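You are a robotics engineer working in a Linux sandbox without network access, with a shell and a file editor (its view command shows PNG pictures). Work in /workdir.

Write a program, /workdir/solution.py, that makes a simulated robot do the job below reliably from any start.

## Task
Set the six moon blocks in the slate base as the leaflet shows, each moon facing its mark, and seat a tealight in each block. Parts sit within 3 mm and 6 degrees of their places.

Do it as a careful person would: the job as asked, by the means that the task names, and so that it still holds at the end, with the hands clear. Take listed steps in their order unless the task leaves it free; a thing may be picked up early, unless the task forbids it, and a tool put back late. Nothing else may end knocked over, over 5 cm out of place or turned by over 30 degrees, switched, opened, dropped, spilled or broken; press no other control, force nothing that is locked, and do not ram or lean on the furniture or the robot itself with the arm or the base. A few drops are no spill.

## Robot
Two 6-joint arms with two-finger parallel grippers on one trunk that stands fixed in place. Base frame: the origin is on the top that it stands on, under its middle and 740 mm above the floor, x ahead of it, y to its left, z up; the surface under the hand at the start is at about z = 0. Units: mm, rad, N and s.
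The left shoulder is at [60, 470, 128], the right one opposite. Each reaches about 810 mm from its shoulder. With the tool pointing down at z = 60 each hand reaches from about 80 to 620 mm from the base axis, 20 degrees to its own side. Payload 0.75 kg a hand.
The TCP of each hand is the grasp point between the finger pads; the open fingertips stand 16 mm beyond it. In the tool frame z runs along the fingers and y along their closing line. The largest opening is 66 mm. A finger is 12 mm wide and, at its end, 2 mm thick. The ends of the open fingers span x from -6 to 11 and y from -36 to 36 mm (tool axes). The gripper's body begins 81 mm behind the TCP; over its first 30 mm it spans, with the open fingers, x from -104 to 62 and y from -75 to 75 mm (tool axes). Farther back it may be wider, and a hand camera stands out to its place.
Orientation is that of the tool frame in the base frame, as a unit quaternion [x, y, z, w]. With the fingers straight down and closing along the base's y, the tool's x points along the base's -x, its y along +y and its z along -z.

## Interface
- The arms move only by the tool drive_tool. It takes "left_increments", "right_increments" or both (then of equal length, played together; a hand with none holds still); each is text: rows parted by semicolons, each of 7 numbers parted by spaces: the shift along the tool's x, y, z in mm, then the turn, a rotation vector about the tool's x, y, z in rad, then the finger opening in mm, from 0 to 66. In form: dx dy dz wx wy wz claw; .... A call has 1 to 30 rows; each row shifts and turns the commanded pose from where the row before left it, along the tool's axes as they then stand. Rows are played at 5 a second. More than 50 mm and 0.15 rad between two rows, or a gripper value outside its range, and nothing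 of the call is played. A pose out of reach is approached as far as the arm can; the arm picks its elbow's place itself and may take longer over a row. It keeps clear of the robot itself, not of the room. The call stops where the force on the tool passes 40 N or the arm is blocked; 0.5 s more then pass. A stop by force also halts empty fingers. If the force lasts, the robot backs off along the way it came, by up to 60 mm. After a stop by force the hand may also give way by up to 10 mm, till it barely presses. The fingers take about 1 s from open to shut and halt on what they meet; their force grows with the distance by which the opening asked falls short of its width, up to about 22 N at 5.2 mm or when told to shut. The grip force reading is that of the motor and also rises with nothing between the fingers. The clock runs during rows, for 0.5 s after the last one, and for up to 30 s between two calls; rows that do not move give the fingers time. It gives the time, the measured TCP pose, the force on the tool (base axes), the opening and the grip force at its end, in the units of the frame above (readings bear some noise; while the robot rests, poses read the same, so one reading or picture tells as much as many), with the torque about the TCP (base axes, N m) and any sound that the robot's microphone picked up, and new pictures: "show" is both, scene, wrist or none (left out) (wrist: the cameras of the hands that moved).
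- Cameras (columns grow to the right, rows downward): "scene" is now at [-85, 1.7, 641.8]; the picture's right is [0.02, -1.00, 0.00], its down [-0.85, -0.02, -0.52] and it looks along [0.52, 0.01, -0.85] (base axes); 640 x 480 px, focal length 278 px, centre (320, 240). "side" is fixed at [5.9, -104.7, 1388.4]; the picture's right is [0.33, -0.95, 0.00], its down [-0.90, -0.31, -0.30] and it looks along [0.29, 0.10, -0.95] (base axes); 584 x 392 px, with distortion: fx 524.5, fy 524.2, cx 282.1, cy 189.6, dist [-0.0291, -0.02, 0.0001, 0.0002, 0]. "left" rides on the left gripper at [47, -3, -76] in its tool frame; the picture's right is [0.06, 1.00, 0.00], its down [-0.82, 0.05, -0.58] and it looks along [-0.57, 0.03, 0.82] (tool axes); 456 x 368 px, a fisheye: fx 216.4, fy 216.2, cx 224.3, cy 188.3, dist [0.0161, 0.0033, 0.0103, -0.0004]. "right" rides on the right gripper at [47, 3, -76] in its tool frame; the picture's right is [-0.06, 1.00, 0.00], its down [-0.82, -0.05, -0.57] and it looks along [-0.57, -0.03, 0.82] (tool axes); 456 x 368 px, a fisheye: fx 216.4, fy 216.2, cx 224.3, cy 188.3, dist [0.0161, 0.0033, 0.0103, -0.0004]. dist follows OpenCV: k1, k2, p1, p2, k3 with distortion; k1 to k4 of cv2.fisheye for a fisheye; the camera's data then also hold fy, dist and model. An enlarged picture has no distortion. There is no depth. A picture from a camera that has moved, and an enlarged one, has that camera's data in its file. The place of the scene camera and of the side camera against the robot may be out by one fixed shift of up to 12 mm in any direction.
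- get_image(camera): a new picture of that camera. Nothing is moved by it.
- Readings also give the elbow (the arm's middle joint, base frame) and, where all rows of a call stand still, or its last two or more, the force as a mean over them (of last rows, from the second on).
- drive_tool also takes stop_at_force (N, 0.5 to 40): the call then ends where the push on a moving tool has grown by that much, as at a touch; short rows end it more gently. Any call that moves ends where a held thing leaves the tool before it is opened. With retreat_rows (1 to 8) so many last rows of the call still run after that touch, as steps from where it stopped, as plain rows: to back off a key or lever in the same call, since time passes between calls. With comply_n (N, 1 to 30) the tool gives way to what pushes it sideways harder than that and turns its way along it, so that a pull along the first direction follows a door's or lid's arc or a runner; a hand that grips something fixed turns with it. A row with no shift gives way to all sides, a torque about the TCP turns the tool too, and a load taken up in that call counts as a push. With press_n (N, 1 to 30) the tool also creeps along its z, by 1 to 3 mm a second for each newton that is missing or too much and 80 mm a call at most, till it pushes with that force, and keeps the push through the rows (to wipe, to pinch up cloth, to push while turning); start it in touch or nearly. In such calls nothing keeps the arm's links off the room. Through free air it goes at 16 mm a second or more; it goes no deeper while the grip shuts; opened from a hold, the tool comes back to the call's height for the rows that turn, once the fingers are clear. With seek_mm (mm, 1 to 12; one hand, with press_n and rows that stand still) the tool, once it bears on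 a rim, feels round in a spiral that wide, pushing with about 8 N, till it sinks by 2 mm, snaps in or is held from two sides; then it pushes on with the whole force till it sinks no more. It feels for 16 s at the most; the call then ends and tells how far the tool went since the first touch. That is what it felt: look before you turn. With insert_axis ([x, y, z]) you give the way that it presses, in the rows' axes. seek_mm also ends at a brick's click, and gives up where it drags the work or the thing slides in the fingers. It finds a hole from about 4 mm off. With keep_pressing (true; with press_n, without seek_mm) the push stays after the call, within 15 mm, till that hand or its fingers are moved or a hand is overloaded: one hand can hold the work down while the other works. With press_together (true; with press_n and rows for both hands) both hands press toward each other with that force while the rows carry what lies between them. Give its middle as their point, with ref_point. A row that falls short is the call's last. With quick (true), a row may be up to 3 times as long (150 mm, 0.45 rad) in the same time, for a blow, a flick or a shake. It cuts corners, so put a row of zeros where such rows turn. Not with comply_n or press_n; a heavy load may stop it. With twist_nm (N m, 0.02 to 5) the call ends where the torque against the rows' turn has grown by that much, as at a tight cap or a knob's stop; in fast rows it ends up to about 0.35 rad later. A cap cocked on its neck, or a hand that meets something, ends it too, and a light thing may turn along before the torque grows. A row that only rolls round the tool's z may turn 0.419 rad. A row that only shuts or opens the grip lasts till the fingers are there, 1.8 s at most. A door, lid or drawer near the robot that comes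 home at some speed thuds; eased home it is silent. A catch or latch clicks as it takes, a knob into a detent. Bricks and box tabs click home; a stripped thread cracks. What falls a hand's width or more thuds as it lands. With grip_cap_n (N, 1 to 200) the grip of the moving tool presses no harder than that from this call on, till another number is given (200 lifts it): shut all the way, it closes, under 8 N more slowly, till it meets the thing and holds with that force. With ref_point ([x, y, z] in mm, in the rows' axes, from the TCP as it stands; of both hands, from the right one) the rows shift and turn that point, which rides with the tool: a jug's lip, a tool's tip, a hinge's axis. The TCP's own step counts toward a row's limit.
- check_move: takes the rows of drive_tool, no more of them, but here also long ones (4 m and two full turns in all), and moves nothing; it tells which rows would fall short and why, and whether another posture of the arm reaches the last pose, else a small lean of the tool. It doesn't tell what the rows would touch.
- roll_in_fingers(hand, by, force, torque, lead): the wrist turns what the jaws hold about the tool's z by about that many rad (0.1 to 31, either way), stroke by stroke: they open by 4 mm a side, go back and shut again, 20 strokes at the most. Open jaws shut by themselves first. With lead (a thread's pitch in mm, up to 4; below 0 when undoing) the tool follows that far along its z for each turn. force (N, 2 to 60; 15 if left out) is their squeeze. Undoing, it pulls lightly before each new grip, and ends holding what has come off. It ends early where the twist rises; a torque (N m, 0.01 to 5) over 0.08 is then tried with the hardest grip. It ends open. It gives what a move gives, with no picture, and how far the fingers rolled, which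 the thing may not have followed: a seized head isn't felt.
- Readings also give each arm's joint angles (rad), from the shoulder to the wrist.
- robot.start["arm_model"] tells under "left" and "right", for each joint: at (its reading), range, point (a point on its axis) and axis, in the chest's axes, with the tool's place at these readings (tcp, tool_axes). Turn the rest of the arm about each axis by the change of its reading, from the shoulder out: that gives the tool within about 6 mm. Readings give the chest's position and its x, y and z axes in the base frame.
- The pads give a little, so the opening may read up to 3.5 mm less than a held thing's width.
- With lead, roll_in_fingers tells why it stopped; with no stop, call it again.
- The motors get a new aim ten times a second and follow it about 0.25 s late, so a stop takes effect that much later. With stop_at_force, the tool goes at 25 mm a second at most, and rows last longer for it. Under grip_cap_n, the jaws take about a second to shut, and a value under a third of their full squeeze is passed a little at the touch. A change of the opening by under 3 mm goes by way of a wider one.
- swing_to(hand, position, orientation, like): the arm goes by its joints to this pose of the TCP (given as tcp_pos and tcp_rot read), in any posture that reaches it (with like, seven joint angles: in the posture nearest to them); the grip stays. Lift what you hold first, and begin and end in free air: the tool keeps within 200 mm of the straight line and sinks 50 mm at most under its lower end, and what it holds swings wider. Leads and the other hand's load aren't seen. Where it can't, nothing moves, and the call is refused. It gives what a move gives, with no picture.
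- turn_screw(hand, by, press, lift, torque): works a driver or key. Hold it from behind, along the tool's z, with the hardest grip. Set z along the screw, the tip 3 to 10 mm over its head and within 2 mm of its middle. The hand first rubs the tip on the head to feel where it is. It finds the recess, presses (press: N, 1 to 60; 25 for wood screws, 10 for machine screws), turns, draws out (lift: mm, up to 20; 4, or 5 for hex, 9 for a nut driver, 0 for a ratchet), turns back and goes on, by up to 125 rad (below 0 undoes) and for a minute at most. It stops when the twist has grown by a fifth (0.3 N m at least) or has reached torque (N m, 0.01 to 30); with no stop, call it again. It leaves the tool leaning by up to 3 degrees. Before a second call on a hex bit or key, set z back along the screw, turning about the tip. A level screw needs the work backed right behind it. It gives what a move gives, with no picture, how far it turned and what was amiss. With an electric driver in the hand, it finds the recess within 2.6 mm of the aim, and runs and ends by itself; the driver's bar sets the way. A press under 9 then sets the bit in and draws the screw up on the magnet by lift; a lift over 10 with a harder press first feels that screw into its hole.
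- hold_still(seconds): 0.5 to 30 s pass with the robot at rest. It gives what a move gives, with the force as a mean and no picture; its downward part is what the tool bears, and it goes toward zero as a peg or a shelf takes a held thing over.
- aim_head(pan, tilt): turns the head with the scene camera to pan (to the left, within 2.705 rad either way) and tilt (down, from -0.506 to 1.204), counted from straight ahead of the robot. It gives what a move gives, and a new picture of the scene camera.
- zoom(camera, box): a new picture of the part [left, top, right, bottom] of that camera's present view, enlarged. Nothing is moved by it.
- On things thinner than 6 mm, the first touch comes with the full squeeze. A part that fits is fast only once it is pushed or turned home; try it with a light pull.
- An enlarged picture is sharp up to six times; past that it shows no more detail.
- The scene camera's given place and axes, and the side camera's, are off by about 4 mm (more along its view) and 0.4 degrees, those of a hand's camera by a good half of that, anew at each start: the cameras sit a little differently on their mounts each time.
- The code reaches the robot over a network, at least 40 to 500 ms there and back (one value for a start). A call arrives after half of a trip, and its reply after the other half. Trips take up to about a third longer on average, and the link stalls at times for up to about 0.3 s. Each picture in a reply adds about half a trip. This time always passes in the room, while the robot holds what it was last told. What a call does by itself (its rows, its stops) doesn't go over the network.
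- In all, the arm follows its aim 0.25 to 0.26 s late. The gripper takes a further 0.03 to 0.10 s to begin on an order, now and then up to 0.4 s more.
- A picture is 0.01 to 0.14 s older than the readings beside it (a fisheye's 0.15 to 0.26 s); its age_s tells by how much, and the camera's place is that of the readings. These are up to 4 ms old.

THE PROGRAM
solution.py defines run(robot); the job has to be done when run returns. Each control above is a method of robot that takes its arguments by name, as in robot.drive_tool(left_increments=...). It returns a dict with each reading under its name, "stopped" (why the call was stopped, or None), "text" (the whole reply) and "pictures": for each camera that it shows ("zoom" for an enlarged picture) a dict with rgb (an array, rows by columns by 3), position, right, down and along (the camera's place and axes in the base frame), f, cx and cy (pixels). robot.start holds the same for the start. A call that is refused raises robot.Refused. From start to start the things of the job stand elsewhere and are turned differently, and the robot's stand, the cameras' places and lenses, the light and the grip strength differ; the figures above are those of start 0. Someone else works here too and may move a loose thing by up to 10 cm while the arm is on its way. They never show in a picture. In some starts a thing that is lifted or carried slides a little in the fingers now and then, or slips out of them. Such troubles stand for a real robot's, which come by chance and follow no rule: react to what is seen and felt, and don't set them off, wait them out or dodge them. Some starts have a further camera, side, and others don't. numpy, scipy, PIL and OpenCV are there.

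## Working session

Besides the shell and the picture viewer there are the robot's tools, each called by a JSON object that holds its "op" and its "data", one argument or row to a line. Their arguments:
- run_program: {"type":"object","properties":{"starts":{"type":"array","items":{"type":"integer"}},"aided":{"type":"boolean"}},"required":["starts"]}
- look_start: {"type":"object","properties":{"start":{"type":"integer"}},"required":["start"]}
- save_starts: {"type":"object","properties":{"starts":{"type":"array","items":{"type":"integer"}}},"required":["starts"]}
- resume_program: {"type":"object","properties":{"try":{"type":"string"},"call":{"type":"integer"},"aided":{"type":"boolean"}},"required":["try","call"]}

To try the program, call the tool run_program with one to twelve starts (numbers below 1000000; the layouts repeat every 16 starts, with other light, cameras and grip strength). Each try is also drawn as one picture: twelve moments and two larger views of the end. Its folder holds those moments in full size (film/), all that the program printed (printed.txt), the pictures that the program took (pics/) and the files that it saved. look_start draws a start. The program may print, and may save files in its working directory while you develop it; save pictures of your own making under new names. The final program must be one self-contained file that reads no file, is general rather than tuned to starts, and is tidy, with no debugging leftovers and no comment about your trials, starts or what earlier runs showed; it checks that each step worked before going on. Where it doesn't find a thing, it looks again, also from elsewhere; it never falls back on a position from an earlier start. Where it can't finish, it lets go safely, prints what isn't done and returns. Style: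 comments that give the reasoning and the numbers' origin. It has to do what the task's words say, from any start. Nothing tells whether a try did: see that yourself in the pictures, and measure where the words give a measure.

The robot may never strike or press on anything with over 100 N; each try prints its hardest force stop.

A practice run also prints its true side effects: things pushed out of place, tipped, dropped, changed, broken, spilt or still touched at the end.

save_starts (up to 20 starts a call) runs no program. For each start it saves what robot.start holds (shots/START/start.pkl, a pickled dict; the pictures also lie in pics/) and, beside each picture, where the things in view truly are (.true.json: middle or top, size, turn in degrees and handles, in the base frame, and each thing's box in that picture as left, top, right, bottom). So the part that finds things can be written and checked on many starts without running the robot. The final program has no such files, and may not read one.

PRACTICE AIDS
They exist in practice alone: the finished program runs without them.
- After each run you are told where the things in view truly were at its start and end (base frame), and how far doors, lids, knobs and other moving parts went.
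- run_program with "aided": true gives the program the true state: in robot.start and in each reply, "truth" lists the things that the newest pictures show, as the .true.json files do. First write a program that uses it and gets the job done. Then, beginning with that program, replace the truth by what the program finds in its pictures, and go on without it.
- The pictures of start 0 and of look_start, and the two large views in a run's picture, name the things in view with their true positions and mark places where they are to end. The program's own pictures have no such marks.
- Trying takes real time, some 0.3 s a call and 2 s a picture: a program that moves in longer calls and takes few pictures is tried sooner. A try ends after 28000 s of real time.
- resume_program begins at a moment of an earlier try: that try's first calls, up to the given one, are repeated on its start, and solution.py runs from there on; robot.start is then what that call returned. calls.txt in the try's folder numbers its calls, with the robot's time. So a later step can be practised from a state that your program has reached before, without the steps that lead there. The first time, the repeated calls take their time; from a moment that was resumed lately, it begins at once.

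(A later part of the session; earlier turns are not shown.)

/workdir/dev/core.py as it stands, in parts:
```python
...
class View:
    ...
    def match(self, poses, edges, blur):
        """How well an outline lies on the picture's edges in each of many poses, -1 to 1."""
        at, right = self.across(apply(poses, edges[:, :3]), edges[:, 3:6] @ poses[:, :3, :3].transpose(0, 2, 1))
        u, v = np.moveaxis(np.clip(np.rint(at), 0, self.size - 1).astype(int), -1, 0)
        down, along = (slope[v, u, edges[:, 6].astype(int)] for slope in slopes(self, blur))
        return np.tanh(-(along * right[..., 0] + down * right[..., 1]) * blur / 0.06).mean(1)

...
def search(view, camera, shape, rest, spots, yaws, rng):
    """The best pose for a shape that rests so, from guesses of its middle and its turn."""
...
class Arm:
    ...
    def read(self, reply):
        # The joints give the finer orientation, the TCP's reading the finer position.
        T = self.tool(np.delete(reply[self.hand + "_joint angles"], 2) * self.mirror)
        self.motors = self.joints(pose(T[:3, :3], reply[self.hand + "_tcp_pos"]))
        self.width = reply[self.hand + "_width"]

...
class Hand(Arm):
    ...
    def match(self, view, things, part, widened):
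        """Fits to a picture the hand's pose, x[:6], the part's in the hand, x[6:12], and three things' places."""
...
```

```bash
cd /workdir; for r in 128 130 131 135; do echo == $r; grep -n -B4 -A9 "^### the" runs/022_start$r/notes.txt | cut -c1-190; done
```

```text
== 128
92-plan gibbous moon block [306. 440.]  1.1 left final tilt 23
93-  L28 t232.2 l at [305. 435. 112.] dT [-1.6 -1.7  0.6  0.4  0.1 -0.2] sup 27/105 tgt 0.00 [0. 0. 0.]  
94-  L29 t232.2 l WIDE at [305. 435. 112.] dT [  4.6 -11.6   8.9  -3.   -1.    1. ] sup 32/108 tgt 0.08 [-0.  -0.1 -0. ]  
95-  L30 t232.2 l at [305. 435. 112.] dT [-1.3 -1.9  0.1  0.4 -0.1 -0.2] sup 26/29   
96:### the left hand doesn't find the gibbous moon block as it should be
97--- call 117 t 232.2 missing []
98-   check tealight [ 424. -188.    9.] sup None [0.05 0.1 ] -0.0
99-   check tealight [402. 304.   9.] sup None [-0.17 -0.12] 0.0
100-   check tealight [514. 205.   9.] sup None [-0.15  0.42] -0.0
101-   check gibbous moon block [308. 376.  33.] sup 1.0 [0.89 0.66] -1.8
102-  L31 t244.5 l at [302. 470.  87.] dT [-0.8 -0.8  0.1 -0.1  0.1  0.1] sup 450/470 tgt 1.00 [-0.   0.1  0. ]  
103-peek {'moon': array([ 0.,  0., -1., -1.])}
104--- call 123 t 244.5 missing []
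105-  L32 t252.6 l at [318. 277.  91.] dT [ 0.6 -1.3 -0.5 -0.   0.3 -0.3] sup 199/199 tgt 1.00 [-0.3  0.5 -0. ]  
== 130
214-  L80 t500.2 l WIDE at [430.  53. 104.] dT [-0.3  0.6  0.7  0.7  0.1 -0.2] sup 270/289 tgt 0.92 [-0.7 -0.1 -0.1] held 0.94 [ 1.3 -0.2 -5.5  0.4 13.  -0.2] 
215-     entered off 5.08 [-1.1   3.89  5.08] [11.4   1.88  0.31] sag [-2.0, -7.0, -0.0, 5.0, 0.0, -6.0] F [4.9, -6.2, 6.7]
216-  L81 t504.0 l at [431.  44. 101.] dT [ 0.  -0.9 -0.5 -0.5 -0.1  0.1] sup 236/283 tgt 0.38 [ 0.3 -0.1 -0. ] held 0.97 [ 0.1 -0.1 -0.4 -0.  -0.1  0. ] 
217-  L82 t504.0 l WIDE at [431.  44. 101.] dT [ 0.  -0.9 -0.5 -0.6 -0.1  0.1] sup 233/283 tgt 0.37 [ 0.2 -0.1 -0. ] held 0.86 [ 5.2 -0.8 -5.5 -1.  -9.9  0.5] 
218:### the left hand doesn't find the nearly full moon block as it should be
219--- call 277 t 504.0 missing [] ASKEW tealight [430.  48.  84.] 12
220-  L83 t509.0 l at [290.   6.  54.] dT [ 0.4 -3.2 -3.4  0.2  0.3 -0.6] sup 64/76  held 0.67 [ 0.1  0.  -1.7 -0.  -0.1  0. ] 
221-plan tealight [291.  -4.]  0.9 left final tilt 16
222-  L84 t529.5 l at [279. -12.  62.] dT [-0.6 -0.7 -0.6  0.5 -0.3  0. ] sup 278/311 tgt 1.00 [-0.1  0.1 -0. ]  
223-  L85 t532.1 l at [286.  -4.  40.] dT [ 0.3 -0.2 -0.3  0.1  0.1  0.1] sup 275/336 tgt 1.00 [-0.2  0.1 -0. ]  
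224-     line_up off 0.18 [-0.91 -0.64 15.28] [-0.07 -0.09 -0.11] sag [0.0, -5.0, -1.0, -6.0, 3.0, 2.0] F [0.3, -0.4, 2.5]
225-    gripped w 36.5 grip err [ 0.34 -1.93 -1.59  0.22 -0.16  0.05]
226-  L86 t540.3 l at [427.  47. 124.] dT [-0.2 -0.9  0.5 -0.4 -0.3 -0. ] sup 251/294 tgt 0.95 [ 0.3 -0.2 -0.1] held 0.94 [-0.   0.  -0.7 -0.   0.   0. ] 
227-  L87 t543.1 l at [429.  49. 115.] dT [-0.4  0.2  0.1  0.1  0.2  0.1] sup 246/287 tgt 0.91 [ 0.2 -0.1 -0.1] held 0.94 [-0. -0. -0. -0.  0.  0.] 
== 131
103-plan full moon block [194. 403.]  3.8 left final tilt 36
104-  L37 t324.2 l at [199. 396. 118.] dT [ 3.6 -7.6  0.2  0.4  0.1 -0.2] sup 3/126 tgt 0.02 [-0.1 -0.   0. ]  
105-  L38 t324.2 l WIDE at [199. 396. 118.] dT [  2.  -15.2   3.2   0.6   0.3   0.2] sup 5/126 tgt 0.04 [-0. -0.  0.]  
106-  L39 t324.2 l at [199. 396. 118.] dT [0. 0. 0. 0. 0. 0.] sup 0/0   
107:### the left hand doesn't find the full moon block as it should be
108--- call 153 t 324.2 missing []
109-   check full moon block [149. 322.  38.] sup 1.0 [3.5  1.78] -0.1
110-   closeup full moon block [149. 322.  38.] sup 0.93 [3.54 1.69] -0.4
111-  L40 t340.8 l at [248. 302.  91.] dT [-0.2 -1.3  0.3 -0.2  0.3  0. ] sup 194/194 tgt 1.00 [-0.5 -0.3 -0. ]  
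112-peek {'moon': array([ 0., -1., -1.,  1.])}
113--- call 161 t 340.8 missing []
114-plan full moon block [152. 323.]  3.9 left final tilt 30
115-  L41 t348.1 l at [157. 316. 119.] dT [ 0.3 -0.1  0.7  0.3 -0.3  0.2] sup 126/126 tgt 1.00 [ 0.1 -0.1  0. ]  
116-  L42 t351.1 l at [156. 316.  97.] dT [ 0.  -0.1 -0.2  0.1 -0.1  0. ] sup 107/108 tgt 1.00 [-0. -0.  0.]  
== 135
96-  L33 t234.3 l at [222. 303. 112.] dT [ 1.2 -0.5  0.3 -0.1 -0.4  0.1] sup 495/523 tgt 0.97 [ 0.3 -0.1 -0. ]  
97-  L34 t237.0 l at [225. 309.  86.] dT [ 0.2  0.1 -0.4  0.   0.1 -0.1] sup 459/497 tgt 0.93 [ 0.1 -0.  -0. ]  
98-     line_up off 0.31 [-0.06 -0.38 32.67] [-0.08  0.33  0.07] sag [-1.0, -2.0, -9.0, 19.0, 9.0, -11.0] F [0.6, 1.1, 3.9]
99-    gripped w 51.2 grip err [ 1.73  0.71 -0.22 -0.37  0.28  0.49]
100:### the left arm fell short: stopped in row 10 (left hand): the held thing left the tool; the commanded pose is now the measured one
101--- call 131 t 244.6 missing []
102-   check tealight [494. 276.   9.] sup None [-0.6  -0.15] 0.0
103-plan gibbous moon block [249. 311.]  6.7 left via [130.   0.] tilt 0
104-  L35 t257.9 l at [247. 304. 109.] dT [-0.7 -0.  -0.3  0.1  0.   0.1] sup 191/193 tgt 1.00 [-0.1 -0.1 -0.1]  
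105-  L36 t260.4 l at [248. 310.  87.] dT [-0.1 -0.1  0.1 -0.  -0.  -0. ] sup 165/168 tgt 0.98 [ 0.  -0.1 -0.1]  
106-     line_up off 0.62 [-0.93 -0.05 31.19] [-0.25  0.04 -0.09] sag [-1.0, 9.0, -12.0, 1.0, 7.0, -1.0] F [0.6, 0.1, 2.8]
107-    gripped w 51.3 grip err [-0.09  0.75 -1.07  0.15 -0.15  0.05]
108-  L37 t269.8 l at [129.   0.  73.] dT [-0.2  0.5  0.8 -0.1 -0.   0. ] sup 165/166  held 0.99 [-0.   0.1  0.2 -0.4 -0.1  0.2] 
109-   check tealight [494. 276.   9.] sup None [-0.61 -0.15] 0.0
--
147-  L50 t377.6 r at [146. -63. 117.] dT [ 0.7 -1.2  2.1  0.2 -0.3  0.1] sup 114/114 tgt 1.00 [-0.1 -0.1  0. ]  
148-  L51 t380.2 r at [150. -62.  93.] dT [-0.2 -0.1 -0.3  0.1  0.2  0. ] sup 109/109 tgt 1.00 [-0.1  0.   0. ]  
149-     line_up off 1.16 [ 1.52  0.96 32.2 ] [-0.05 -0.2  -0.17] sag [-1.0, -7.0, 5.0, 8.0, -6.0, -3.0] F [1.4, 0.5, 3.9]
150-    gripped w 51.1 grip err [ 0.79  0.08  0.14  0.06 -0.06  0.04]
151:### the right arm fell short: stopped in row 17 (right hand): the held thing left the tool; the commanded pose is now the measured one
152--- call 207 t 389.0 missing []
153-   check tealight [238.   4.   9.] sup 0.25 [-0.3   0.48] 0.0
154-   closeup tealight [238.   4.   9.] sup 0.1 [-1.14 -0.58] -0.0
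155-   check tealight [494. 276.   9.] sup None [-0.59 -0.18] 0.0
156-  L52 t405.6 l at [241.  48. 107.] dT [ 0.1  0.1  1.6  0.2 -0.1 -0. ] sup 255/255 tgt 1.00 [ 0.1 -0.1 -0. ] askew 1.00 [-0.3 -0.1 -0.5 -0.1 -0.6  0.2] 
157-peek {'moon': array([ 0., -1.,  1.,  0.])}
158--- call 218 t 405.6 missing [] ASKEW nearly full moon block [210. -19.  41.] 22
159-plan nearly full moon block [210. -19.]  2.8 right final tilt 0
160-  L53 t417.2 r at [192. -19. 129.] dT [ 1.7 -0.3  1.   0.6  0.1 -0.1] sup 441/484 tgt 1.00 [-0.1  0.1 -0. ] askew 0.94 [-2.3  1.2 -1.6 -0.4 -0.4  0.1] 
```

```bash
cd /workdir; sed -n 200,217p runs/022_start130/notes.txt | cut -c1-210; cd runs/022_start130; python3 -c "
import cv2,numpy as np
cv2.imwrite('/tmp/a.png',np.vstack([np.hstack([cv2.imread('look%03d.jpg'%k) for k in ks]) for ks in ((77,78,79),(80,81,82))]))"
```

```text
-- call 259 t 470.5 missing []
plan tealight [322. 335.]  0.9 left final tilt 23
  L73 t477.3 l at [325. 330.  62.] dT [ 0.2 -0.9 -0.1  0.3 -0.2  0. ] sup 62/62 tgt 1.00 [0. 0. 0.]  
  L74 t479.7 l at [326. 337.  41.] dT [ 0.4 -0.   0.  -0.   0.  -0. ] sup 62/62 tgt 1.00 [0. 0. 0.]  
     line_up off 0.80 [-0.07 -1.28 15.95] [ 0.02 -0.35  0.14] sag [2.0, -1.0, -5.0, 12.0, 6.0, -9.0] F [0.6, -0.2, 2.6]
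    gripped w 36.1 grip err [ 0.79  0.43 -0.95  0.12  0.12  0.14]
  L75 t488.5 l at [432.  54. 126.] dT [-0.4 -1.6 -0.2  0.3 -0.3  0.3] sup 299/317 tgt 0.96 [-0.  -0.2 -0.2] held 0.91 [ 0.   0.1  0.4 -0.  -0.   0. ] 
  L76 t491.3 l at [430.  49. 110.] dT [-1.5 -0.  -1.1 -0.  -0.   0.2] sup 255/271 tgt 0.97 [-0.2 -0.2 -0.2] held 0.68 [ 0.1  0.3  8.2  0.  -0.  -0. ] 
     line_up off 5.92 [-0.54 -6.66  9.18] [ 0.13 -0.05  0.07] sag [0.0, -12.0, 5.0, -1.0, -3.0, -0.0] F [2.0, -2.4, 2.6]
  L77 t494.6 l at [430.  55. 119.] dT [ 0.7  0.3  1.3  0.3  0.1 -0.2] sup 287/313 tgt 0.95 [-0.  -0.1 -0.1] held 0.64 [ 0.1  0.2  0.   0.  -0.  -0. ] 
     line_up off 0.72 [-0.45 -0.03 15.48] [-0.3   0.35  0.03] sag [-2.0, -7.0, -0.0, 5.0, 0.0, -6.0] F [0.6, 0.4, 3.2]
  L78 t497.6 l at [431.  54. 107.] dT [ 0.  -0.2 -0.1 -0.1  0.  -0. ] sup 280/306 tgt 0.76 [ 0.  -0.1 -0.1] held 0.97 [-0.  -0.3  1.1  0.   0.1  0. ] 
     entered off 3.56 [-0.31 -1.71  3.56] [-0.63  0.26  0.38] sag [-2.0, -7.0, -0.0, 5.0, 0.0, -6.0] F [0.2, -0.4, 6.5]
  L79 t500.2 l at [430.  53. 104.] dT [-0.3  0.5  0.6  0.7  0.1 -0.2] sup 262/311 tgt 0.73 [-0.7 -0.1 -0. ] held 0.55 [ 0.   0.2  4.4  0.   0.  -0. ] 
  L80 t500.2 l WIDE at [430.  53. 104.] dT [-0.3  0.6  0.7  0.7  0.1 -0.2] sup 270/289 tgt 0.92 [-0.7 -0.1 -0.1] held 0.94 [ 1.3 -0.2 -5.5  0.4 13.  -0.2] 
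     entered off 5.08 [-1.1   3.89  5.08] [11.4   1.88  0.31] sag [-2.0, -7.0, -0.0, 5.0, 0.0, -6.0] F [4.9, -6.2, 6.7]
  L81 t504.0 l at [431.  44. 101.] dT [ 0.  -0.9 -0.5 -0.5 -0.1  0.1] sup 236/283 tgt 0.38 [ 0.3 -0.1 -0. ] held 0.97 [ 0.1 -0.1 -0.4 -0.  -0.1  0. ] 
  L82 t504.0 l WIDE at [431.  44. 101.] dT [ 0.  -0.9 -0.5 -0.6 -0.1  0.1] sup 233/283 tgt 0.37 [ 0.2 -0.1 -0. ] held 0.86 [ 5.2 -0.8 -5.5 -1.  -9.9  0.5] 
```

View /tmp/a.png

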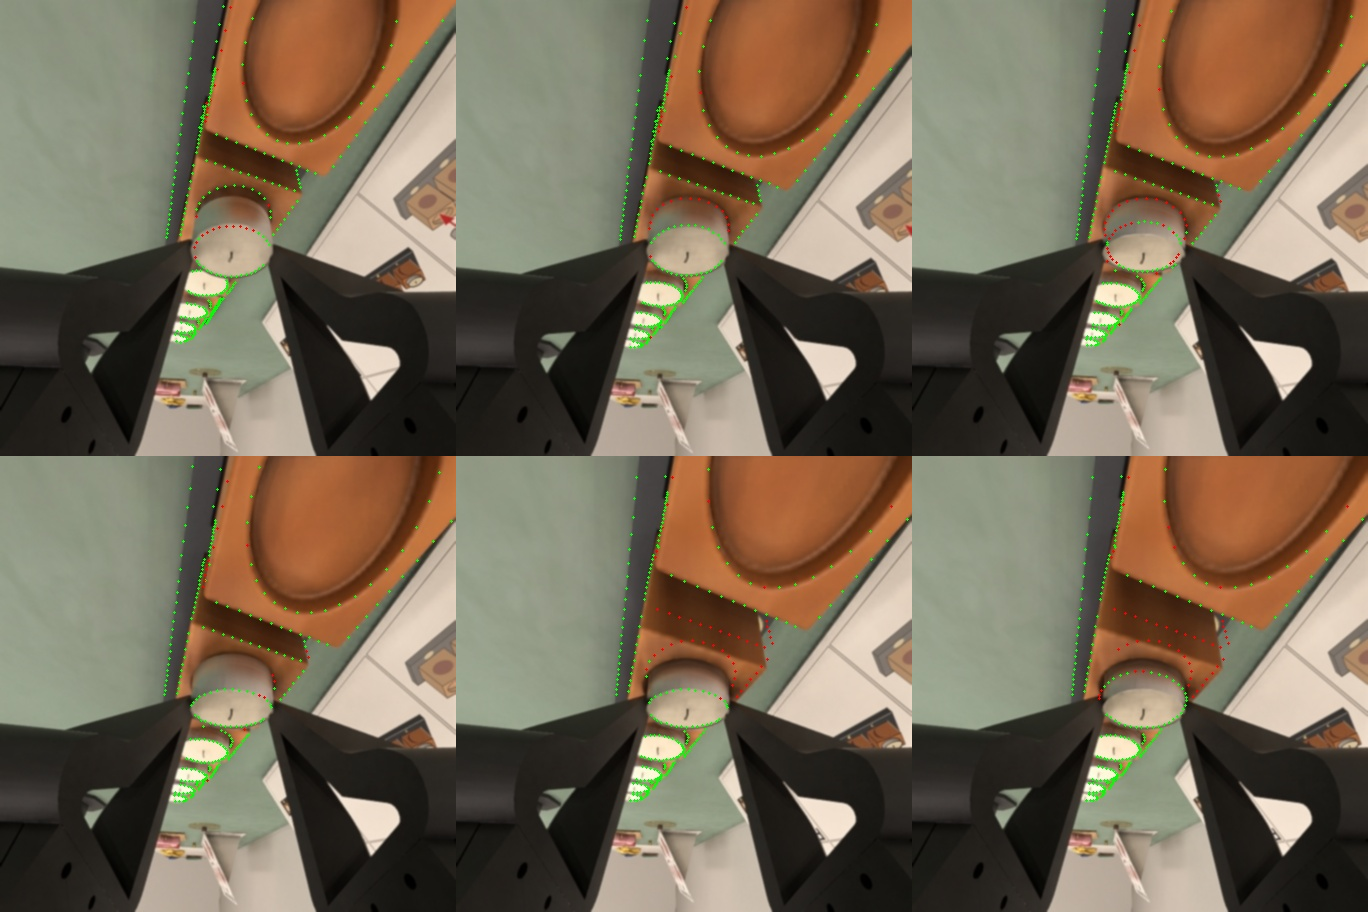

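```bash
cd /workdir; python3 - <<'EOF'
import re,glob,numpy as np
held={'tea':[], 'blk':[]}; ent=[]
for f in sorted(glob.glob('runs/01[67]*/notes.txt')+glob.glob('runs/02[12]*/notes.txt')):
    kind=None; L=open(f).read().split('\n')
    for i,l in enumerate(L):
        if l.startswith('plan'): kind='tea' if 'tealight' in l.split('[')[0] else 'blk'
        m=re.search(r'held (\S+) \[(.*?)\]',l)
        if m and 'WIDE' not in l: held[kind].append((float(m[1]),f.split('/')[1],l.split()[0],m[2]))
        m=re.match(r'\s+entered off (\S+) \[(.*?)\] \[(.*?)\].*F (.*)',l)
        if m and float(m[1])>=2:
            nxt=next((x for x in L[i+1:] if 'entered' in x or 'line_up' in x or x.startswith(('--','###'))),'')
            ent.append((f.split('/')[1],kind,m[1],m[2],m[3],m[4],'->',' '.join(nxt.split()[:3])))
for k,v in held.items():
    s=np.array([x[0] for x in v]); print(k,len(s),[(t,int((s<t).sum())) for t in (.6,.7,.8,.85,.9)])
    for x in sorted(v)[:22]: print('  ',x)
for e in ent: print(*e)
EOF
```

```text
tea 473 [(0.6, 2), (0.7, 17), (0.8, 46), (0.85, 66), (0.9, 141)]
   (0.49, '021_start121', 'L69', '-0.   0.6 -7.7 -0.  -0.   0. ')
   (0.55, '022_start130', 'L79', ' 0.   0.2  4.4  0.   0.  -0. ')
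   (0.62, '016_start0', 'L86', '-0.   0.4  0.1  0.   0.   0. ')
   (0.62, '021_start121', 'L71', ' 0.  -0.4  7.5  0.   0.  -0. ')
   (0.64, '021_start121', 'L72', ' 0.  -0.2  0.1 -0.   0.   0. ')
   (0.64, '022_start130', 'L77', ' 0.1  0.2  0.   0.  -0.  -0. ')
   (0.66, '016_start0', 'L66', ' 0.1  0.1 -0.2  0.  -0.  -0. ')
   (0.66, '017_start31', 'L80', ' 0.1  0.1 -0.3  0.  -0.1 -0. ')
   (0.67, '016_start0', 'L65', ' 0.2  0.1 -0.2 -0.  -0.  -0. ')
   (0.67, '021_start121', 'L73', '-0.  -0.1  0.  -0.   0.  -0. ')
   (0.67, '022_start130', 'L83', ' 0.1  0.  -1.7 -0.  -0.1  0. ')
   (0.67, '022_start132', 'L68', '-0.1  0.2  0.1  0.   0.   0. ')
   (0.68, '022_start130', 'L76', ' 0.1  0.3  8.2  0.  -0.  -0. ')
   (0.68, '022_start132', 'L65', '-0.   0.3  0.   0.   0.   0. ')
   (0.69, '017_start30', 'L70', '-0.1 -0.  -0.5 -0.   0.   0. ')
   (0.69, '022_start132', 'L66', '-0.1  0.3 -0.2  0.   0.   0. ')
   (0.69, '022_start132', 'L67', '-0.1 -0.4  0.   0.   0.   0. ')
   (0.7, '017_start19', 'L81', ' 0.1 -0.2  6.4 -0.  -0.   0. ')
   (0.7, '017_start19', 'L83', ' 0.1 -0.1 -0.4 -0.  -0.   0. ')
   (0.71, '016_start0', 'L68', ' 0.2  0.2 -0.3  0.  -0.  -0. ')
   (0.71, '022_start133', 'L88', ' 0.1 -0.2  0.1 -0.  -0.  -0. ')
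   (0.72, '017_start31', 'L79', ' 0.1  0.1 -0.3  0.  -0.1 -0. ')
blk 767 [(0.6, 3), (0.7, 3), (0.8, 3), (0.85, 27), (0.9, 103)]
   (0.17, '021_start119', 'L48', '12.2  0.2  1.5 -0.1 -8.4 -0.4')
   (0.21, '017_start22', 'L12', ' 6.  -1.9  0.9 -0.8  1.8 -0.5')
   (0.51, '016_start12', 'L19', '-0.  -1.2 18.   0.1 -3.  -0.5')
   (0.8, '016_start0', 'L43', '-0.   0.  -0.1 -0.1  0.1  0. ')
   (0.8, '016_start15', 'L180', '-0.  0.  0. -0.  0. -0.')
   (0.8, '016_start15', 'L85', '-0.   0.   0.1  0.1  0.1  0. ')
   (0.8, '022_start135', 'L43', ' 0.   0.   0.  -0.1  0.  -0.2')
   (0.81, '016_start15', 'L34', ' 2.3  0.1  0.2 -0.8 -2.2 -0.4')
   (0.81, '021_start119', 'L53', ' 0.1 -0.  -0.   0.1  0.   0. ')
   (0.82, '016_start15', 'L175', '-0.  -0.1 -0.4  0.7 -0.3  0.1')
   (0.82, '016_start15', 'L177', ' 0.   0.1 -0.2 -0.3  1.3 -0.2')
   (0.82, '022_start132', 'L25', ' 0.   0.  -0.  -0.  -0.  -0.2')
   (0.83, '016_start15', 'L174', ' 0.   0.  -0.  -0.   0.1 -0.1')
   (0.83, '016_start15', 'L178', ' 0.   0.   0.  -0.1 -0.   0. ')
   (0.83, '016_start15', 'L179', '-0.  0. -0. -0. -0. -0.')
   (0.83, '022_start128', 'L52', ' 0.  -0.   0.   0.  -0.   0.1')
   (0.84, '016_start0', 'L42', ' 0.  -0.   0.1  0.1  0.  -0.1')
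   (0.84, '016_start15', 'L166', ' 0.1  0.  -0.1 -0.   0.5 -0. ')
   (0.84, '016_start15', 'L170', ' 0.  -0.  -0.2  0.4  0.   0. ')
   (0.84, '016_start15', 'L172', ' 0.   0.  -0.2 -0.1  1.2 -0.2')
   (0.84, '016_start15', 'L173', '-0.   0.  -0.   0.  -0.1  0.1')
   (0.84, '016_start15', 'L176', ' 0.1 -0.  -0.1  0.   0.2  0. ')
016_start0 blk 3.51 0.62 0.73 3.51 -0.2  -0.02  0.06 [0.4, 0.2, 2.7] -> entered off -0.11
016_start12 blk 2.36  0.09 -0.73  2.36 -0.18  0.61  0.07 [-0.8, 1.9, 0.9] -> entered off 1.37
016_start12 blk 6.65 0.91 0.79 6.65 -0.05 -0.28  0.4  [-0.9, -3.1, 13.9] -> entered off 6.49
016_start12 blk 6.49 0.72 0.42 6.49 -0.3  -0.26  0.3  [1.5, 0.3, 12.7] -> entered off 0.32
016_start12 tea 2.11 -0.28  0.93  2.11  0.06 -0.01 -0.05 [-0.2, -0.6, 2.5] -> entered off 1.04
016_start14 blk 6.70 0.66 1.13 6.7   0.36 -0.07  0.12 [-3.8, -8.0, 11.3] -> entered off 6.72
016_start14 blk 6.72 0.63 1.16 6.72 0.39 0.06 0.11 [-0.3, -0.9, 9.7] -> entered off 0.21
016_start14 blk 13.79 -0.25 -1.51 13.79  2.15 -0.05 -0.03 [-2.3, 6.3, 17.9] -> entered off 13.77
016_start14 blk 13.77  0.59 -0.98 13.77  2.72 -0.07  0.01 [-2.8, 7.4, 11.2] -> entered off 7.86
016_start14 blk 7.86 -0.4   0.25  7.86  3.19 -1.15  0.42 [1.4, -1.9, 0.5] -> line_up off 0.75
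016_start14 blk 6.07  0.7  -0.58  6.07  0.1   0.08 -0.02 [-0.6, 1.4, 12.1] -> entered off 6.15
016_start14 blk 6.15  0.62 -0.46  6.15  0.33  0.33 -0.08 [-5.0, 8.5, 8.4] -> entered off 6.03
016_start14 blk 6.03 0.48 0.11 6.03 -0.07  0.31  0.02 [-0.7, -6.9, 8.1] -> line_up off 1.74
016_start14 blk 5.87  0.86 -0.69  5.87  0.27 -0.17 -0.03 [0.1, 1.2, 13.4] -> entered off 5.87
016_start14 blk 5.87  0.89 -0.69  5.87 0.23 0.01 0.02 [-3.0, 5.0, 8.2] -> entered off 6.29
016_start14 blk 6.29 0.55 0.66 6.29 -0.94  0.31 -0.31 [-4.6, -2.8, 4.6] -> line_up off 4.42
016_start14 blk 5.88  0.48 -0.73  5.88  0.47  0.06 -0.06 [-2.3, 4.9, 12.6] -> entered off 5.83
016_start14 blk 5.83  0.74 -0.72  5.83  0.45 -0.02 -0.07 [-2.3, 5.5, 8.7] -> entered off 6.24
016_start14 blk 6.24 0.71 0.69 6.24 -0.35  0.64 -0.04 [-9.1, 1.3, 5.2] -> ### the half
016_start14 blk 5.96  0.59 -0.89  5.96 0.36 0.39 0.17 [-3.1, 4.6, 9.7] -> entered off 5.93
016_start14 blk 5.93  0.67 -1.12  5.93  0.15  0.26 -0.03 [-1.0, 2.7, 9.6] -> entered off 6.07
016_start14 blk 6.07  0.05 -0.51  6.07 -0.18 -0.27  1.63 [1.2, -6.6, 7.2] -> line_up off 17.15
016_start14 blk 6.14 0.39 0.29 6.14 0.12 0.03 0.35 [-3.1, 5.4, 7.4] -> entered off 6.08
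016_start14 blk 6.08  0.26 -0.09  6.08 0.19 0.15 0.59 [-0.7, 2.6, 7.0] -> entered off 6.90
016_start14 blk 6.90 -0.38  0.57  6.9  -1.56 -0.    0.32 [-3.6, 3.7, 8.1] -> line_up off 6.66
016_start14 blk 6.03  0.61 -0.85  6.03 -0.06  0.28 -0.01 [-1.5, 4.3, 11.5] -> entered off 6.04
016_start14 blk 6.04  0.62 -0.87  6.04 -0.04  0.22  0.03 [-2.0, 5.5, 10.8] -> entered off 6.05
016_start14 blk 6.05 -0.06  0.39  6.05 -0.43  0.    0.11 [0.4, -7.2, 9.6] -> line_up off 9.40
016_start14 blk 5.97  0.23 -0.99  5.97 -0.21  0.13  0.01 [-0.6, 2.1, 10.3] -> entered off 6.00
016_start14 blk 6.00  0.38 -0.93  6.   -0.13  0.12  0.08 [-0.5, 5.3, 9.1] -> entered off 6.37
016_start14 blk 6.37  0.07 -0.01  6.37 -0.18 -0.52  1.55 [-5.6, 1.2, 5.3] -> ### the half
016_start15 blk 5.82  0.46 -0.1   5.82  0.1   0.15 -0.19 [-3.0, 2.2, 14.3] -> entered off 5.73
016_start15 blk 5.73  0.51 -0.35  5.73 -0.09  0.19  0.05 [0.5, -1.2, 13.2] -> entered off 6.28
016_start15 blk 6.28 0.59 0.96 6.28 -1.14  0.21  0.05 [-6.7, -3.0, 0.9] -> line_up off 16.92
016_start15 blk 5.91 0.12 0.41 5.91  0.03 -0.19 -0.51 [2.3, -1.1, 15.8] -> entered off 5.85
016_start15 blk 5.85 0.3  0.08 5.85 -0.12  0.01 -0.47 [2.3, -3.0, 13.1] -> entered off 5.88
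016_start15 blk 5.88 0.68 1.02 5.88 -0.16  0.11  0.14 [-12.4, -1.5, 5.9] -> line_up off 10.28
016_start15 blk 5.88  0.35 -0.1   5.88 -0.11 -0.05 -0.58 [-0.3, -0.1, 15.1] -> entered off 5.92
016_start15 blk 5.92  0.37 -0.17  5.92 -0.12 -0.04 -0.38 [-2.3, 2.3, 9.8] -> entered off 5.87
016_start15 blk 5.87 0.62 0.63 5.87 -0.13  0.35  0.12 [-2.1, -1.3, 12.1] -> line_up off 16.78
016_start15 blk 5.93 0.51 0.39 5.93 -0.02 -0.11 -0.17 [-1.1, 1.4, 16.2] -> entered off 6.03
016_start15 blk 6.03 0.63 0.03 6.03 -0.08 -0.11 -0.03 [-1.8, 1.6, 11.1] -> entered off 6.20
016_start15 blk 6.20 0.73 0.63 6.2  -0.01  0.28 -0.01 [-0.8, -4.7, 6.8] -> ### the thin
016_start15 blk 6.54  0.24 -0.02  6.54  0.34 -0.14 -0.38 [-1.5, 1.6, 13.9] -> entered off 6.54
016_start15 blk 6.54  0.38 -0.2   6.54  0.28 -0.25 -0.23 [0.9, -3.2, 12.0] -> entered off 6.78
016_start15 blk 6.78 -0.03 -0.32  6.78 -0.54  0.38 -1.23 [-5.6, -3.8, 7.2] -> line_up off 9.91
016_start15 blk 6.42 0.28 0.05 6.42  0.02 -0.22  0.49 [-1.8, -0.2, 13.5] -> entered off 6.40
016_start15 blk 6.40  0.42 -0.22  6.4  -0.04 -0.3   0.15 [-0.5, -1.2, 12.4] -> entered off 7.24
016_start15 blk 7.24 0.26 0.12 7.24 -1.72 -0.14 -0.48 [-2.5, -8.3, 8.7] -> line_up off 3.68
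016_start15 blk 6.39  0.14 -0.62  6.39 -0.03 -0.14  0.43 [-2.2, 0.2, 14.8] -> entered off 6.39
016_start15 blk 6.39  0.4  -0.86  6.39 -0.04 -0.28  0.04 [-0.7, 0.1, 15.2] -> entered off 7.34
016_start15 blk 7.34 0.05 0.41 7.34 -2.72 -0.33 -0.01 [7.4, -10.5, 7.9] -> line_up off 10.44
016_start15 blk 6.24 -0.2   0.09  6.24 -0.13 -0.26  0.06 [0.3, 0.3, 15.9] -> entered off 6.34
016_start15 blk 6.34  0.21 -0.25  6.34 -0.17 -0.18 -0.02 [-2.9, 2.6, 10.4] -> entered off 6.43
016_start15 blk 6.43 0.08 0.21 6.43 -0.73 -0.02 -0.85 [-6.9, 0.7, 6.1] -> ### the thin
016_start15 blk 6.17  0.08 -0.06  6.17 -0.05 -0.45 -0.13 [1.0, -3.2, 13.7] -> entered off 6.20
016_start15 blk 6.20  0.26 -0.23  6.2  -0.03 -0.64 -0.31 [2.0, -1.8, 13.9] -> entered off 6.13
016_start15 blk 6.13  0.07 -0.26  6.13 -0.18 -0.18 -0.88 [-5.5, 2.6, 5.6] -> line_up off 4.20
016_start15 blk 5.95 -0.34 -0.52  5.95 -0.09 -0.1   0.25 [-4.2, 4.5, 9.6] -> entered off 5.93
016_start15 blk 5.93 -0.03 -0.83  5.93 -0.09 -0.17  0.11 [1.8, -2.5, 12.6] -> entered off 5.99
016_start15 blk 5.99 -0.31  0.01  5.99 -0.03 -0.02  0.36 [-4.5, 3.0, 6.1] -> line_up off 6.77
016_start15 blk 5.92  0.55 -0.7   5.92 -0.01  0.09 -0.16 [0.6, -1.6, 14.9] -> entered off 6.00
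016_start15 blk 6.00  0.72 -0.93  6.   -0.11  0.1  -0.17 [-2.6, 0.9, 8.5] -> entered off 6.17
016_start15 blk 6.17 0.79 0.51 6.17 -0.3   0.65 -0.06 [-9.0, -1.6, 8.6] -> line_up off 20.24
016_start15 blk 6.00  0.13 -0.21  6.   -0.11 -0.06  0.02 [-0.7, -0.3, 15.0] -> entered off 6.03
016_start15 blk 6.03  0.49 -0.55  6.03 -0.1  -0.13  0.03 [-0.9, 1.0, 9.9] -> entered off 6.03
016_start15 blk 6.03  0.14 -0.33  6.03 -0.22  0.18 -0.42 [-7.1, 4.4, 8.0] -> ### the thin
016_start15 blk 5.85 0.68 0.11 5.85  0.01 -0.2  -0.17 [-0.1, 2.1, 14.0] -> entered off 6.07
016_start15 blk 6.07  0.92 -0.22  6.07 -0.01 -0.37  0.06 [0.4, 0.9, 11.7] -> entered off 6.45
016_start15 blk 6.45 0.89 0.72 6.45  0.41 -0.4   0.13 [-6.3, 4.0, 7.8] -> line_up off 0.98
016_start15 blk 6.14 0.12 0.36 6.14  0.2  -0.43  0.28 [-0.5, 1.6, 15.2] -> entered off 6.06
016_start15 blk 6.06  0.6  -0.23  6.06  0.11 -0.43  0.6  [-1.1, 1.7, 7.7] -> entered off 6.12
016_start15 blk 6.12 0.84 0.52 6.12 0.18 0.31 0.02 [-2.4, -0.5, 9.7] -> line_up off 2.64
016_start15 blk 6.06 0.3  0.38 6.06  0.11 -0.11  0.02 [-1.3, 1.5, 14.9] -> entered off 6.19
016_start15 blk 6.19  0.71 -0.01  6.19  0.11 -0.44  0.4  [1.0, 0.0, 14.3] -> entered off 6.50
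016_start15 blk 6.50 0.54 0.47 6.5   0.09 -0.81  0.69 [-2.8, -2.5, 5.3] -> line_up off 2.13
016_start15 blk 6.22 -0.18  0.56  6.22  0.16 -0.19 -0.08 [-1.6, 2.8, 14.9] -> entered off 6.15
016_start15 blk 6.15  0.32 -0.23  6.15 -0.01 -0.35  0.28 [1.3, -0.5, 12.6] -> ### the slate
016_start15 blk 13.39  3.57 -5.22 13.39 -1.07  0.29 -0.68 [-6.7, 4.3, 21.2] -> entered off 13.89
016_start15 blk 13.89  3.5  -6.51 13.89 -0.24  0.04  0.04 [-3.7, 2.0, 9.9] -> entered off 14.07
016_start15 blk 14.07  2.34 -5.61 14.07 -0.39 -0.07 -0.75 [2.6, -5.6, 10.0] -> line_up off 20.72
016_start15 blk 6.41  0.53 -0.1   6.41 -0.4   0.22  0.15 [-3.2, 0.8, 13.8] -> entered off 6.35
016_start15 blk 6.35  0.64 -0.06  6.35  0.01 -0.22  0.02 [-0.4, 0.3, 7.6] -> entered off 6.10
016_start15 blk 6.10  0.73 -0.68  6.1   0.05  0.03 -0.03 [2.5, -6.3, 7.3] -> line_up off 2.37
016_start15 blk 6.27  0.66 -0.16  6.27 -0.55  0.27  0.07 [-5.3, 3.2, 16.0] -> entered off 6.18
016_start15 blk 6.18  0.66 -0.4   6.18 -0.38  0.12  0.01 [-5.3, 1.7, 11.7] -> entered off 6.43
016_start15 blk 6.43  0.21 -0.13  6.43 -1.05  0.04 -1.2  [-3.5, -2.8, 9.6] -> line_up off 7.20
016_start15 blk 6.53  0.24 -0.2   6.53 -0.87  0.2  -0.02 [-5.1, 3.1, 15.4] -> entered off 6.49
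016_start15 blk 6.49  0.61 -0.74  6.49 -1.04  0.13 -0.2  [-3.1, 1.8, 12.8] -> entered off 7.36
016_start15 blk 7.36 0.33 0.28 7.36 -2.71  0.6  -0.73 [-7.5, 3.6, 0.9] -> ### the thin
016_start15 blk 6.05  0.47 -0.    6.05 -0.01  0.02 -0.28 [0.9, -2.3, 12.9] -> entered off 5.93
016_start15 blk 5.93  0.55 -0.25  5.93 -0.42  0.03 -0.19 [1.9, -4.2, 12.4] -> entered off 6.30
016_start15 blk 6.30 -0.32 -0.17  6.3  -0.14 -0.59 -0.26 [-7.1, 9.6, 6.9] -> line_up off 8.42
016_start15 blk 6.12 -0.03 -0.66  6.12  0.04 -0.07 -0.75 [-0.2, -1.2, 11.1] -> entered off 5.94
016_start15 blk 5.94  0.22 -0.67  5.94 -0.46  0.09 -0.9  [-3.3, 3.4, 8.6] -> entered off 6.45
016_start15 blk 6.45 -0.44 -0.09  6.45 -1.08 -0.61 -0.82 [4.9, -4.9, 9.1] -> line_up off 6.42
016_start15 blk 6.00  0.4  -0.99  6.   -0.46 -0.11 -0.14 [2.8, -4.1, 14.7] -> entered off 6.03
016_start15 blk 6.03  0.56 -0.95  6.03 -0.46 -0.27 -0.24 [1.8, -3.2, 14.3] -> entered off 6.36
016_start15 blk 6.36  0.28 -0.42  6.36 -1.5  -0.24 -1.43 [-10.2, 0.1, 1.1] -> line_up off 23.74
016_start15 blk 6.51  0.29 -0.52  6.51 -0.2  -0.3   0.58 [1.2, -3.7, 15.1] -> entered off 6.49
016_start15 blk 6.49  0.55 -0.64  6.49 -0.32 -0.56  0.5  [2.8, -5.6, 14.5] -> entered off 6.94
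016_start15 blk 6.94 0.86 0.06 6.94 -0.1  -0.26 -0.07 [-0.6, -11.6, 9.6] -> ### the thin
016_start15 blk 14.14  1.79 -3.82 14.14 -0.72 -0.1   0.07 [-5.7, 5.1, 24.0] -> entered off 14.27
016_start15 blk 14.27  2.91 -5.29 14.27 -0.64 -0.42  0.38 [-0.2, -0.2, 11.3] -> entered off 14.36
016_start15 blk 14.36  5.02 -7.5  14.36  0.06 -0.32  0.47 [-5.5, 7.4, 7.5] -> line_up off 29.96
016_start15 blk 13.88  1.76 -3.22 13.88 -1.17  0.04  0.31 [-4.4, 5.1, 20.9] -> entered off 13.91
016_start15 blk 13.91  1.86 -4.09 13.91 -1.35  0.17  0.86 [0.2, 0.0, 10.0] -> entered off 14.19
016_start15 blk 14.19  2.58 -6.07 14.19 -0.08  0.09  0.59 [-6.8, 7.4, 7.9] -> line_up off 4.01
016_start15 blk 13.89   1.5  -14.28  13.89 -1.05  0.08  0.12 [-5.7, 6.2, 22.3] -> entered off 14.00
016_start15 blk 14.00   1.77 -15.06  14.   -1.21  0.25  0.69 [-5.1, 5.2, 12.0] -> entered off 14.31
016_start15 blk 14.31   3.41 -12.51  14.31 -0.78 -0.42  1.03 [-1.0, -0.4, 5.8] -> line_up off 8.73
016_start15 blk 6.37 0.6  0.2  6.37 -0.08  0.02  0.04 [-2.0, 4.2, 16.9] -> entered off 6.41
016_start15 blk 6.41  0.55 -0.16  6.41 -0.06  0.    0.1  [-3.8, 4.1, 9.1] -> entered off 6.46
016_start15 blk 6.46 0.02 0.67 6.46  0.07 -0.   -0.22 [-6.6, 3.7, 9.5] -> ### the thin
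016_start2 blk 6.66 0.8  0.53 6.66 0.11 0.05 0.27 [-3.3, -2.0, 16.3] -> entered off 1.08
016_start2 blk 5.99  0.69 -1.11  5.99 -0.22 -0.9  -0.04 [1.6, -1.9, 11.8] -> entered off 0.52
016_start4 blk 6.55  0.7  -1.53  6.55 -0.03  0.22 -0.08 [1.0, 1.3, 12.1] -> entered off 6.45
016_start4 blk 6.45  0.79 -1.38  6.45  0.08  0.04 -0.22 [-1.0, 5.2, 9.5] -> entered off -0.03
016_start5 blk 2.53 -0.89 -0.6   2.53  0.24  0.13 -0.09 [0.8, 1.5, 3.4] -> entered off 0.11
016_start5 blk 6.74 1.08 1.48 6.74  0.36 -0.22 -0.01 [1.2, -1.1, 14.5] -> entered off 6.52
016_start5 blk 6.52 0.88 1.29 6.52  0.34 -0.23  0.09 [0.3, -1.2, 10.5] -> entered off -0.01
016_start5 tea 2.23  0.52 -0.33  2.23 -0.05 -0.02  0.42 [-0.9, -0.5, 2.4] -> entered off -0.01
016_start9 tea 5.15  0.27 -0.17  5.15 -0.23  0.03  0.08 [-0.2, -1.7, 2.8] -> entered off 4.39
016_start9 tea 4.39  0.53 -0.42  4.39 -0.28 -0.01  0.04 [1.3, -1.4, 1.3] -> ### the wide
017_start19 blk 6.89  0.94 -0.56  6.67 -0.11 -0.38  0.23 [-1.7, 3.3, 16.3] -> entered off 0.41
017_start19 blk 2.12  0.25 -1.06  1.68 -0.88  0.11  0.13 [-0.4, 0.2, 1.3] -> entered off 1.00
017_start19 tea 2.62  0.24 -0.49  2.62 -0.67 -0.36 -0.24 [0.7, -0.7, 2.4] -> entered off -0.14
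017_start19 tea 3.34  0.02 -0.91  3.34  0.45  0.25 -0.01 [1.3, -1.3, 3.1] -> entered off -1.05
017_start31 blk 4.30  0.42 -0.68  3.85 -0.93 -0.08 -0.02 [1.1, -1.8, 2.2] -> entered off 0.63
017_start31 blk 6.69 0.97 1.07 6.6   0.16  0.05 -0.23 [-1.1, -1.5, 14.3] -> entered off 6.40
017_start31 blk 6.40 0.7  0.84 6.37 -0.01  0.05 -0.12 [-1.8, -1.7, 19.5] -> entered off 0.02
021_start115 blk 7.35 -0.1  -2.12  7.11  0.23  0.3  -0.05 [0.2, 1.6, 10.2] -> entered off 5.41
021_start115 blk 5.41 -0.16 -0.58  5.05 -0.18  0.61 -0.09 [1.7, 0.2, 10.6] -> entered off -0.11
021_start119 blk 5.15  0.23 -1.2   5.   -0.22  0.08 -0.03 [1.0, -1.6, 2.6] -> entered off 0.19
021_start121 blk 2.59  0.52 -0.15  2.5   0.17 -0.04  0.02 [-0.7, 0.9, 2.6] -> entered off 0.61
022_start128 blk 2.46 -0.3   0.18  2.23 -0.27  0.25 -0.22 [1.0, -1.2, 2.4] -> entered off 0.37
022_start130 blk 6.72 -0.07  0.99  4.68  4.06 -1.16  0.49 [-0.6, -2.2, 10.8] -> entered off 2.01
022_start130 blk 2.01 -0.3  -0.    0.95  2.18 -0.55  0.43 [0.6, 0.8, 7.2] -> entered off -0.01
022_start130 blk 2.71 0.57 0.59 2.6  -0.12 -0.15  0.08 [-0.2, 0.8, 2.2] -> entered off 0.35
022_start130 tea 3.56 -0.31 -1.71  3.56 -0.63  0.26  0.38 [0.2, -0.4, 6.5] -> entered off 5.08
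022_start130 tea 5.08 -1.1   3.89  5.08 11.4   1.88  0.31 [4.9, -6.2, 6.7] -> ### the left
022_start130 tea 5.13  0.6  -1.01  5.13 -0.63 -0.01 -0.03 [1.1, -0.9, 5.0] -> entered off -1.49
022_start131 tea 3.36 -0.02 -0.54  3.36 -0.27 -0.35  0.03 [1.0, -0.9, 2.4] -> entered off -0.30
022_start133 blk 7.41 1.03 1.6  7.02  0.56  0.3  -0.24 [1.2, -2.7, 12.4] -> entered off 7.29
022_start133 blk 7.29 0.81 1.66 6.84  0.96 -0.03 -0.29 [-1.8, -3.6, 9.9] -> entered off 1.54
022_start133 blk 6.77  0.34 -0.78  6.52 -0.35 -0.19 -0.3  [-2.5, 4.5, 5.6] -> entered off 0.71
022_start133 tea 2.13  0.37 -0.73  2.13  0.13  0.42 -0.24 [-0.1, -0.6, 3.3] -> entered off 0.97
022_start134 blk 3.00 -0.58 -0.19  2.85  0.12  0.22 -0.07 [-1.5, 1.0, 0.9] -> entered off 0.24
022_start135 blk 7.89 1.44 2.12 7.21  0.84 -0.65 -0.09 [7.9, 5.4, 12.0] -> entered off 1.63
022_start135 tea 2.25 -0.1   1.06  2.25 -0.19 -0.05 -0.27 [0.8, -1.5, 3.0] -> entered off 0.88
```

```bash
cd /workdir; grep -A14 " L67 " runs/021_start121/notes.txt | cut -c1-200; grep -A10 " L79 " runs/017_start19/notes.txt | cut -c1-200; python3 -c "
import cv2,numpy as np
def c(r,k):
    im=cv2.imread('runs/%s/look%03d.jpg'%(r,k))[150:320,145:315]; im=cv2.resize(im,None,fx=1.6,fy=1.6,interpolation=cv2.INTER_CUBIC); cv2.putText(im,'%s L%d'%(r[-3:],k),(3,14),0,.5,(0,255,255)); return im
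rows=[('021_start121',(69,70,71,72,73)),('022_start130',(75,76,77,78,83)),('017_start19',(80,81,82,83,84)),('022_start132',(65,66,67,68,68))]
cv2.imwrite('/tmp/a.png',np.vstack([np.hstack([c(r,k) for k in ks]) for r,ks in rows]))"
```

```text
  L67 t545.5 r at [237.  92.  57.] dT [-0.6 -0.6 -0.1  0.1  0.1  0.1] sup 77/77 tgt 1.00 [-0.1  0.  -0. ]  
  L68 t548.7 r at [233.  92.  38.] dT [-0.1  0.3 -0.1  0.1 -0.3  0.1] sup 58/58 tgt 1.00 [-0.1  0.  -0. ]  
     line_up off 0.97 [ 0.18 -0.96 13.43] [ 0.18  0.14 -0.01] sag [3.0, -19.0, 9.0, 6.0, -10.0, -1.0] F [-0.6, -2.4, 1.5]
    gripped w 36.5 grip err [ 0.24 -0.09  0.27  0.11  0.3  -0.12]
  L69 t557.7 r at [358. -89. 118.] dT [-0.  -1.1  0.2  0.7 -0.2 -0.1] sup 217/241 tgt 0.96 [-0.   0.1  0. ] held 0.49 [-0.   0.6 -7.7 -0.  -0.   0. ] 
  L70 t557.7 r WIDE at [358. -89. 118.] dT [-0.  -1.1  0.2  0.7 -0.2 -0.1] sup 233/246 tgt 0.94 [-0.   0.1  0. ] held 0.84 [-0.9  0.4 -4.4 -0.9 -8.7  0.2] 
  L71 t563.0 r at [362. -86.  99.] dT [-0.2  0.2 -0.2  0.1  0.   0. ] sup 300/333 tgt 0.89 [-0.1  0.3  0. ] held 0.62 [ 0.  -0.4  7.5  0.   0.  -0. ] 
     line_up off 2.72 [ 3.49  1.1  12.54] [-0.03 -0.27 -0.14] sag [-2.0, -15.0, 13.0, 10.0, -9.0, -4.0] F [-0.9, -0.5, 1.5]
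  L72 t567.0 r at [358. -89. 103.] dT [-0.1 -0.3  0.3  0.   0.  -0. ] sup 296/322 tgt 0.89 [-0.   0.1  0. ] held 0.64 [ 0.  -0.2  0.1 -0.   0.   0. ] 
     line_up off 1.33 [ 0.17 -1.93 16.03] [ 0.17  0.14 -0.35] sag [-0.0, -8.0, 2.0, 5.0, -5.0, -5.0] F [1.1, 1.7, 2.8]
  L73 t570.9 r at [358. -86.  88.] dT [-0.3  0.1  0.2  0.1 -0.1  0. ] sup 287/324 tgt 0.80 [-0.   0.1 -0. ] held 0.67 [-0.  -0.1  0.  -0.   0.  -0. ] 
     entered off 1.07 [0.09 1.04 1.07] [ 0.37  0.1  -0.34] sag [-0.0, -8.0, 2.0, 5.0, -5.0, -5.0] F [1.3, 0.7, 5.2]
   closeup tealight [358. -84.  67.] sup 0.98 [-0.33 -0.89] 0.0
-- call 271 t 581.9 missing []
plan tealight [  39. -199.]  0.0 right final tilt 0
  L79 t609.3 l at [280. 352.  64.] dT [-1.5  0.6 -0.2  0.4  0.2  0.2] sup 48/48 tgt 1.00 [-0.  -0.1 -0. ]  
  L80 t612.4 l at [280. 354.  40.] dT [ 0.3  0.5 -0.3 -0.1 -0.2  0. ] sup 40/40 tgt 1.00 [ 0. -0.  0.]  
     line_up off 0.73 [-0.43  0.26 15.46] [ 0.33 -0.2  -0.18] sag [-4.0, 2.0, -1.0, -4.0, -2.0, -5.0] F [1.8, -1.0, 3.5]
    gripped w 36.3 grip err [ 0.5   0.72 -0.08 -0.1   0.35  0.04]
  L81 t623.2 l at [379. -26. 121.] dT [-0.7 -0.7 -0.7 -0.3 -0.4  0.1] sup 239/273 tgt 0.95 [-0.2  0.2  0. ] held 0.70 [ 0.1 -0.2  6.4 -0.  -0.   0. ] tru-tcp [  1.  -4. -24.]
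  L82 t626.8 l at [381. -23. 114.] dT [-0.   0.5 -0.   0.1  0.2 -0. ] sup 237/272 tgt 0.86 [0.1 0.1 0. ] held 0.74 [ 0.1 -0.2 -0.  -0.1 -0.1  0. ] tru-tcp [  0.  -5. -25.]
     line_up off 0.84 [-0.16 -0.38 12.79] [ 0.42  0.26 -0.15] sag [-3.0, -18.0, 5.0, -7.0, -9.0, -6.0] F [1.9, -3.0, 2.3]
  L83 t630.3 l at [382. -22. 104.] dT [-0.2 -0.1  0.3 -0.   0.5  0. ] sup 225/275 tgt 0.70 [-0.1  0.6 -0.1] held 0.70 [ 0.1 -0.1 -0.4 -0.  -0.   0. ] tru-tcp [ -0.  -4. -24.]
     entered off 3.34 [ 0.02 -0.91  3.34] [ 0.45  0.25 -0.01] sag [-3.0, -18.0, 5.0, -7.0, -9.0, -6.0] F [1.3, -1.3, 3.1]
  L84 t633.4 l at [382. -22. 100.] dT [-0.3  0.1  0.1  0.1  0.1  0.1] sup 222/267 tgt 0.84 [ 0.1  0.6 -0.1] held 0.73 [ 0.1  0.  -0.1 -0.  -0.1  0. ] tru-tcp [ -0.  -5. -25.]
     entered off -1.05 [ 0.1  -0.8  -1.05] [0.05 0.28 0.28] sag [-3.0, -18.0, 5.0, -7.0, -9.0, -6.0] F [2.0, -3.1, 2.1]
```

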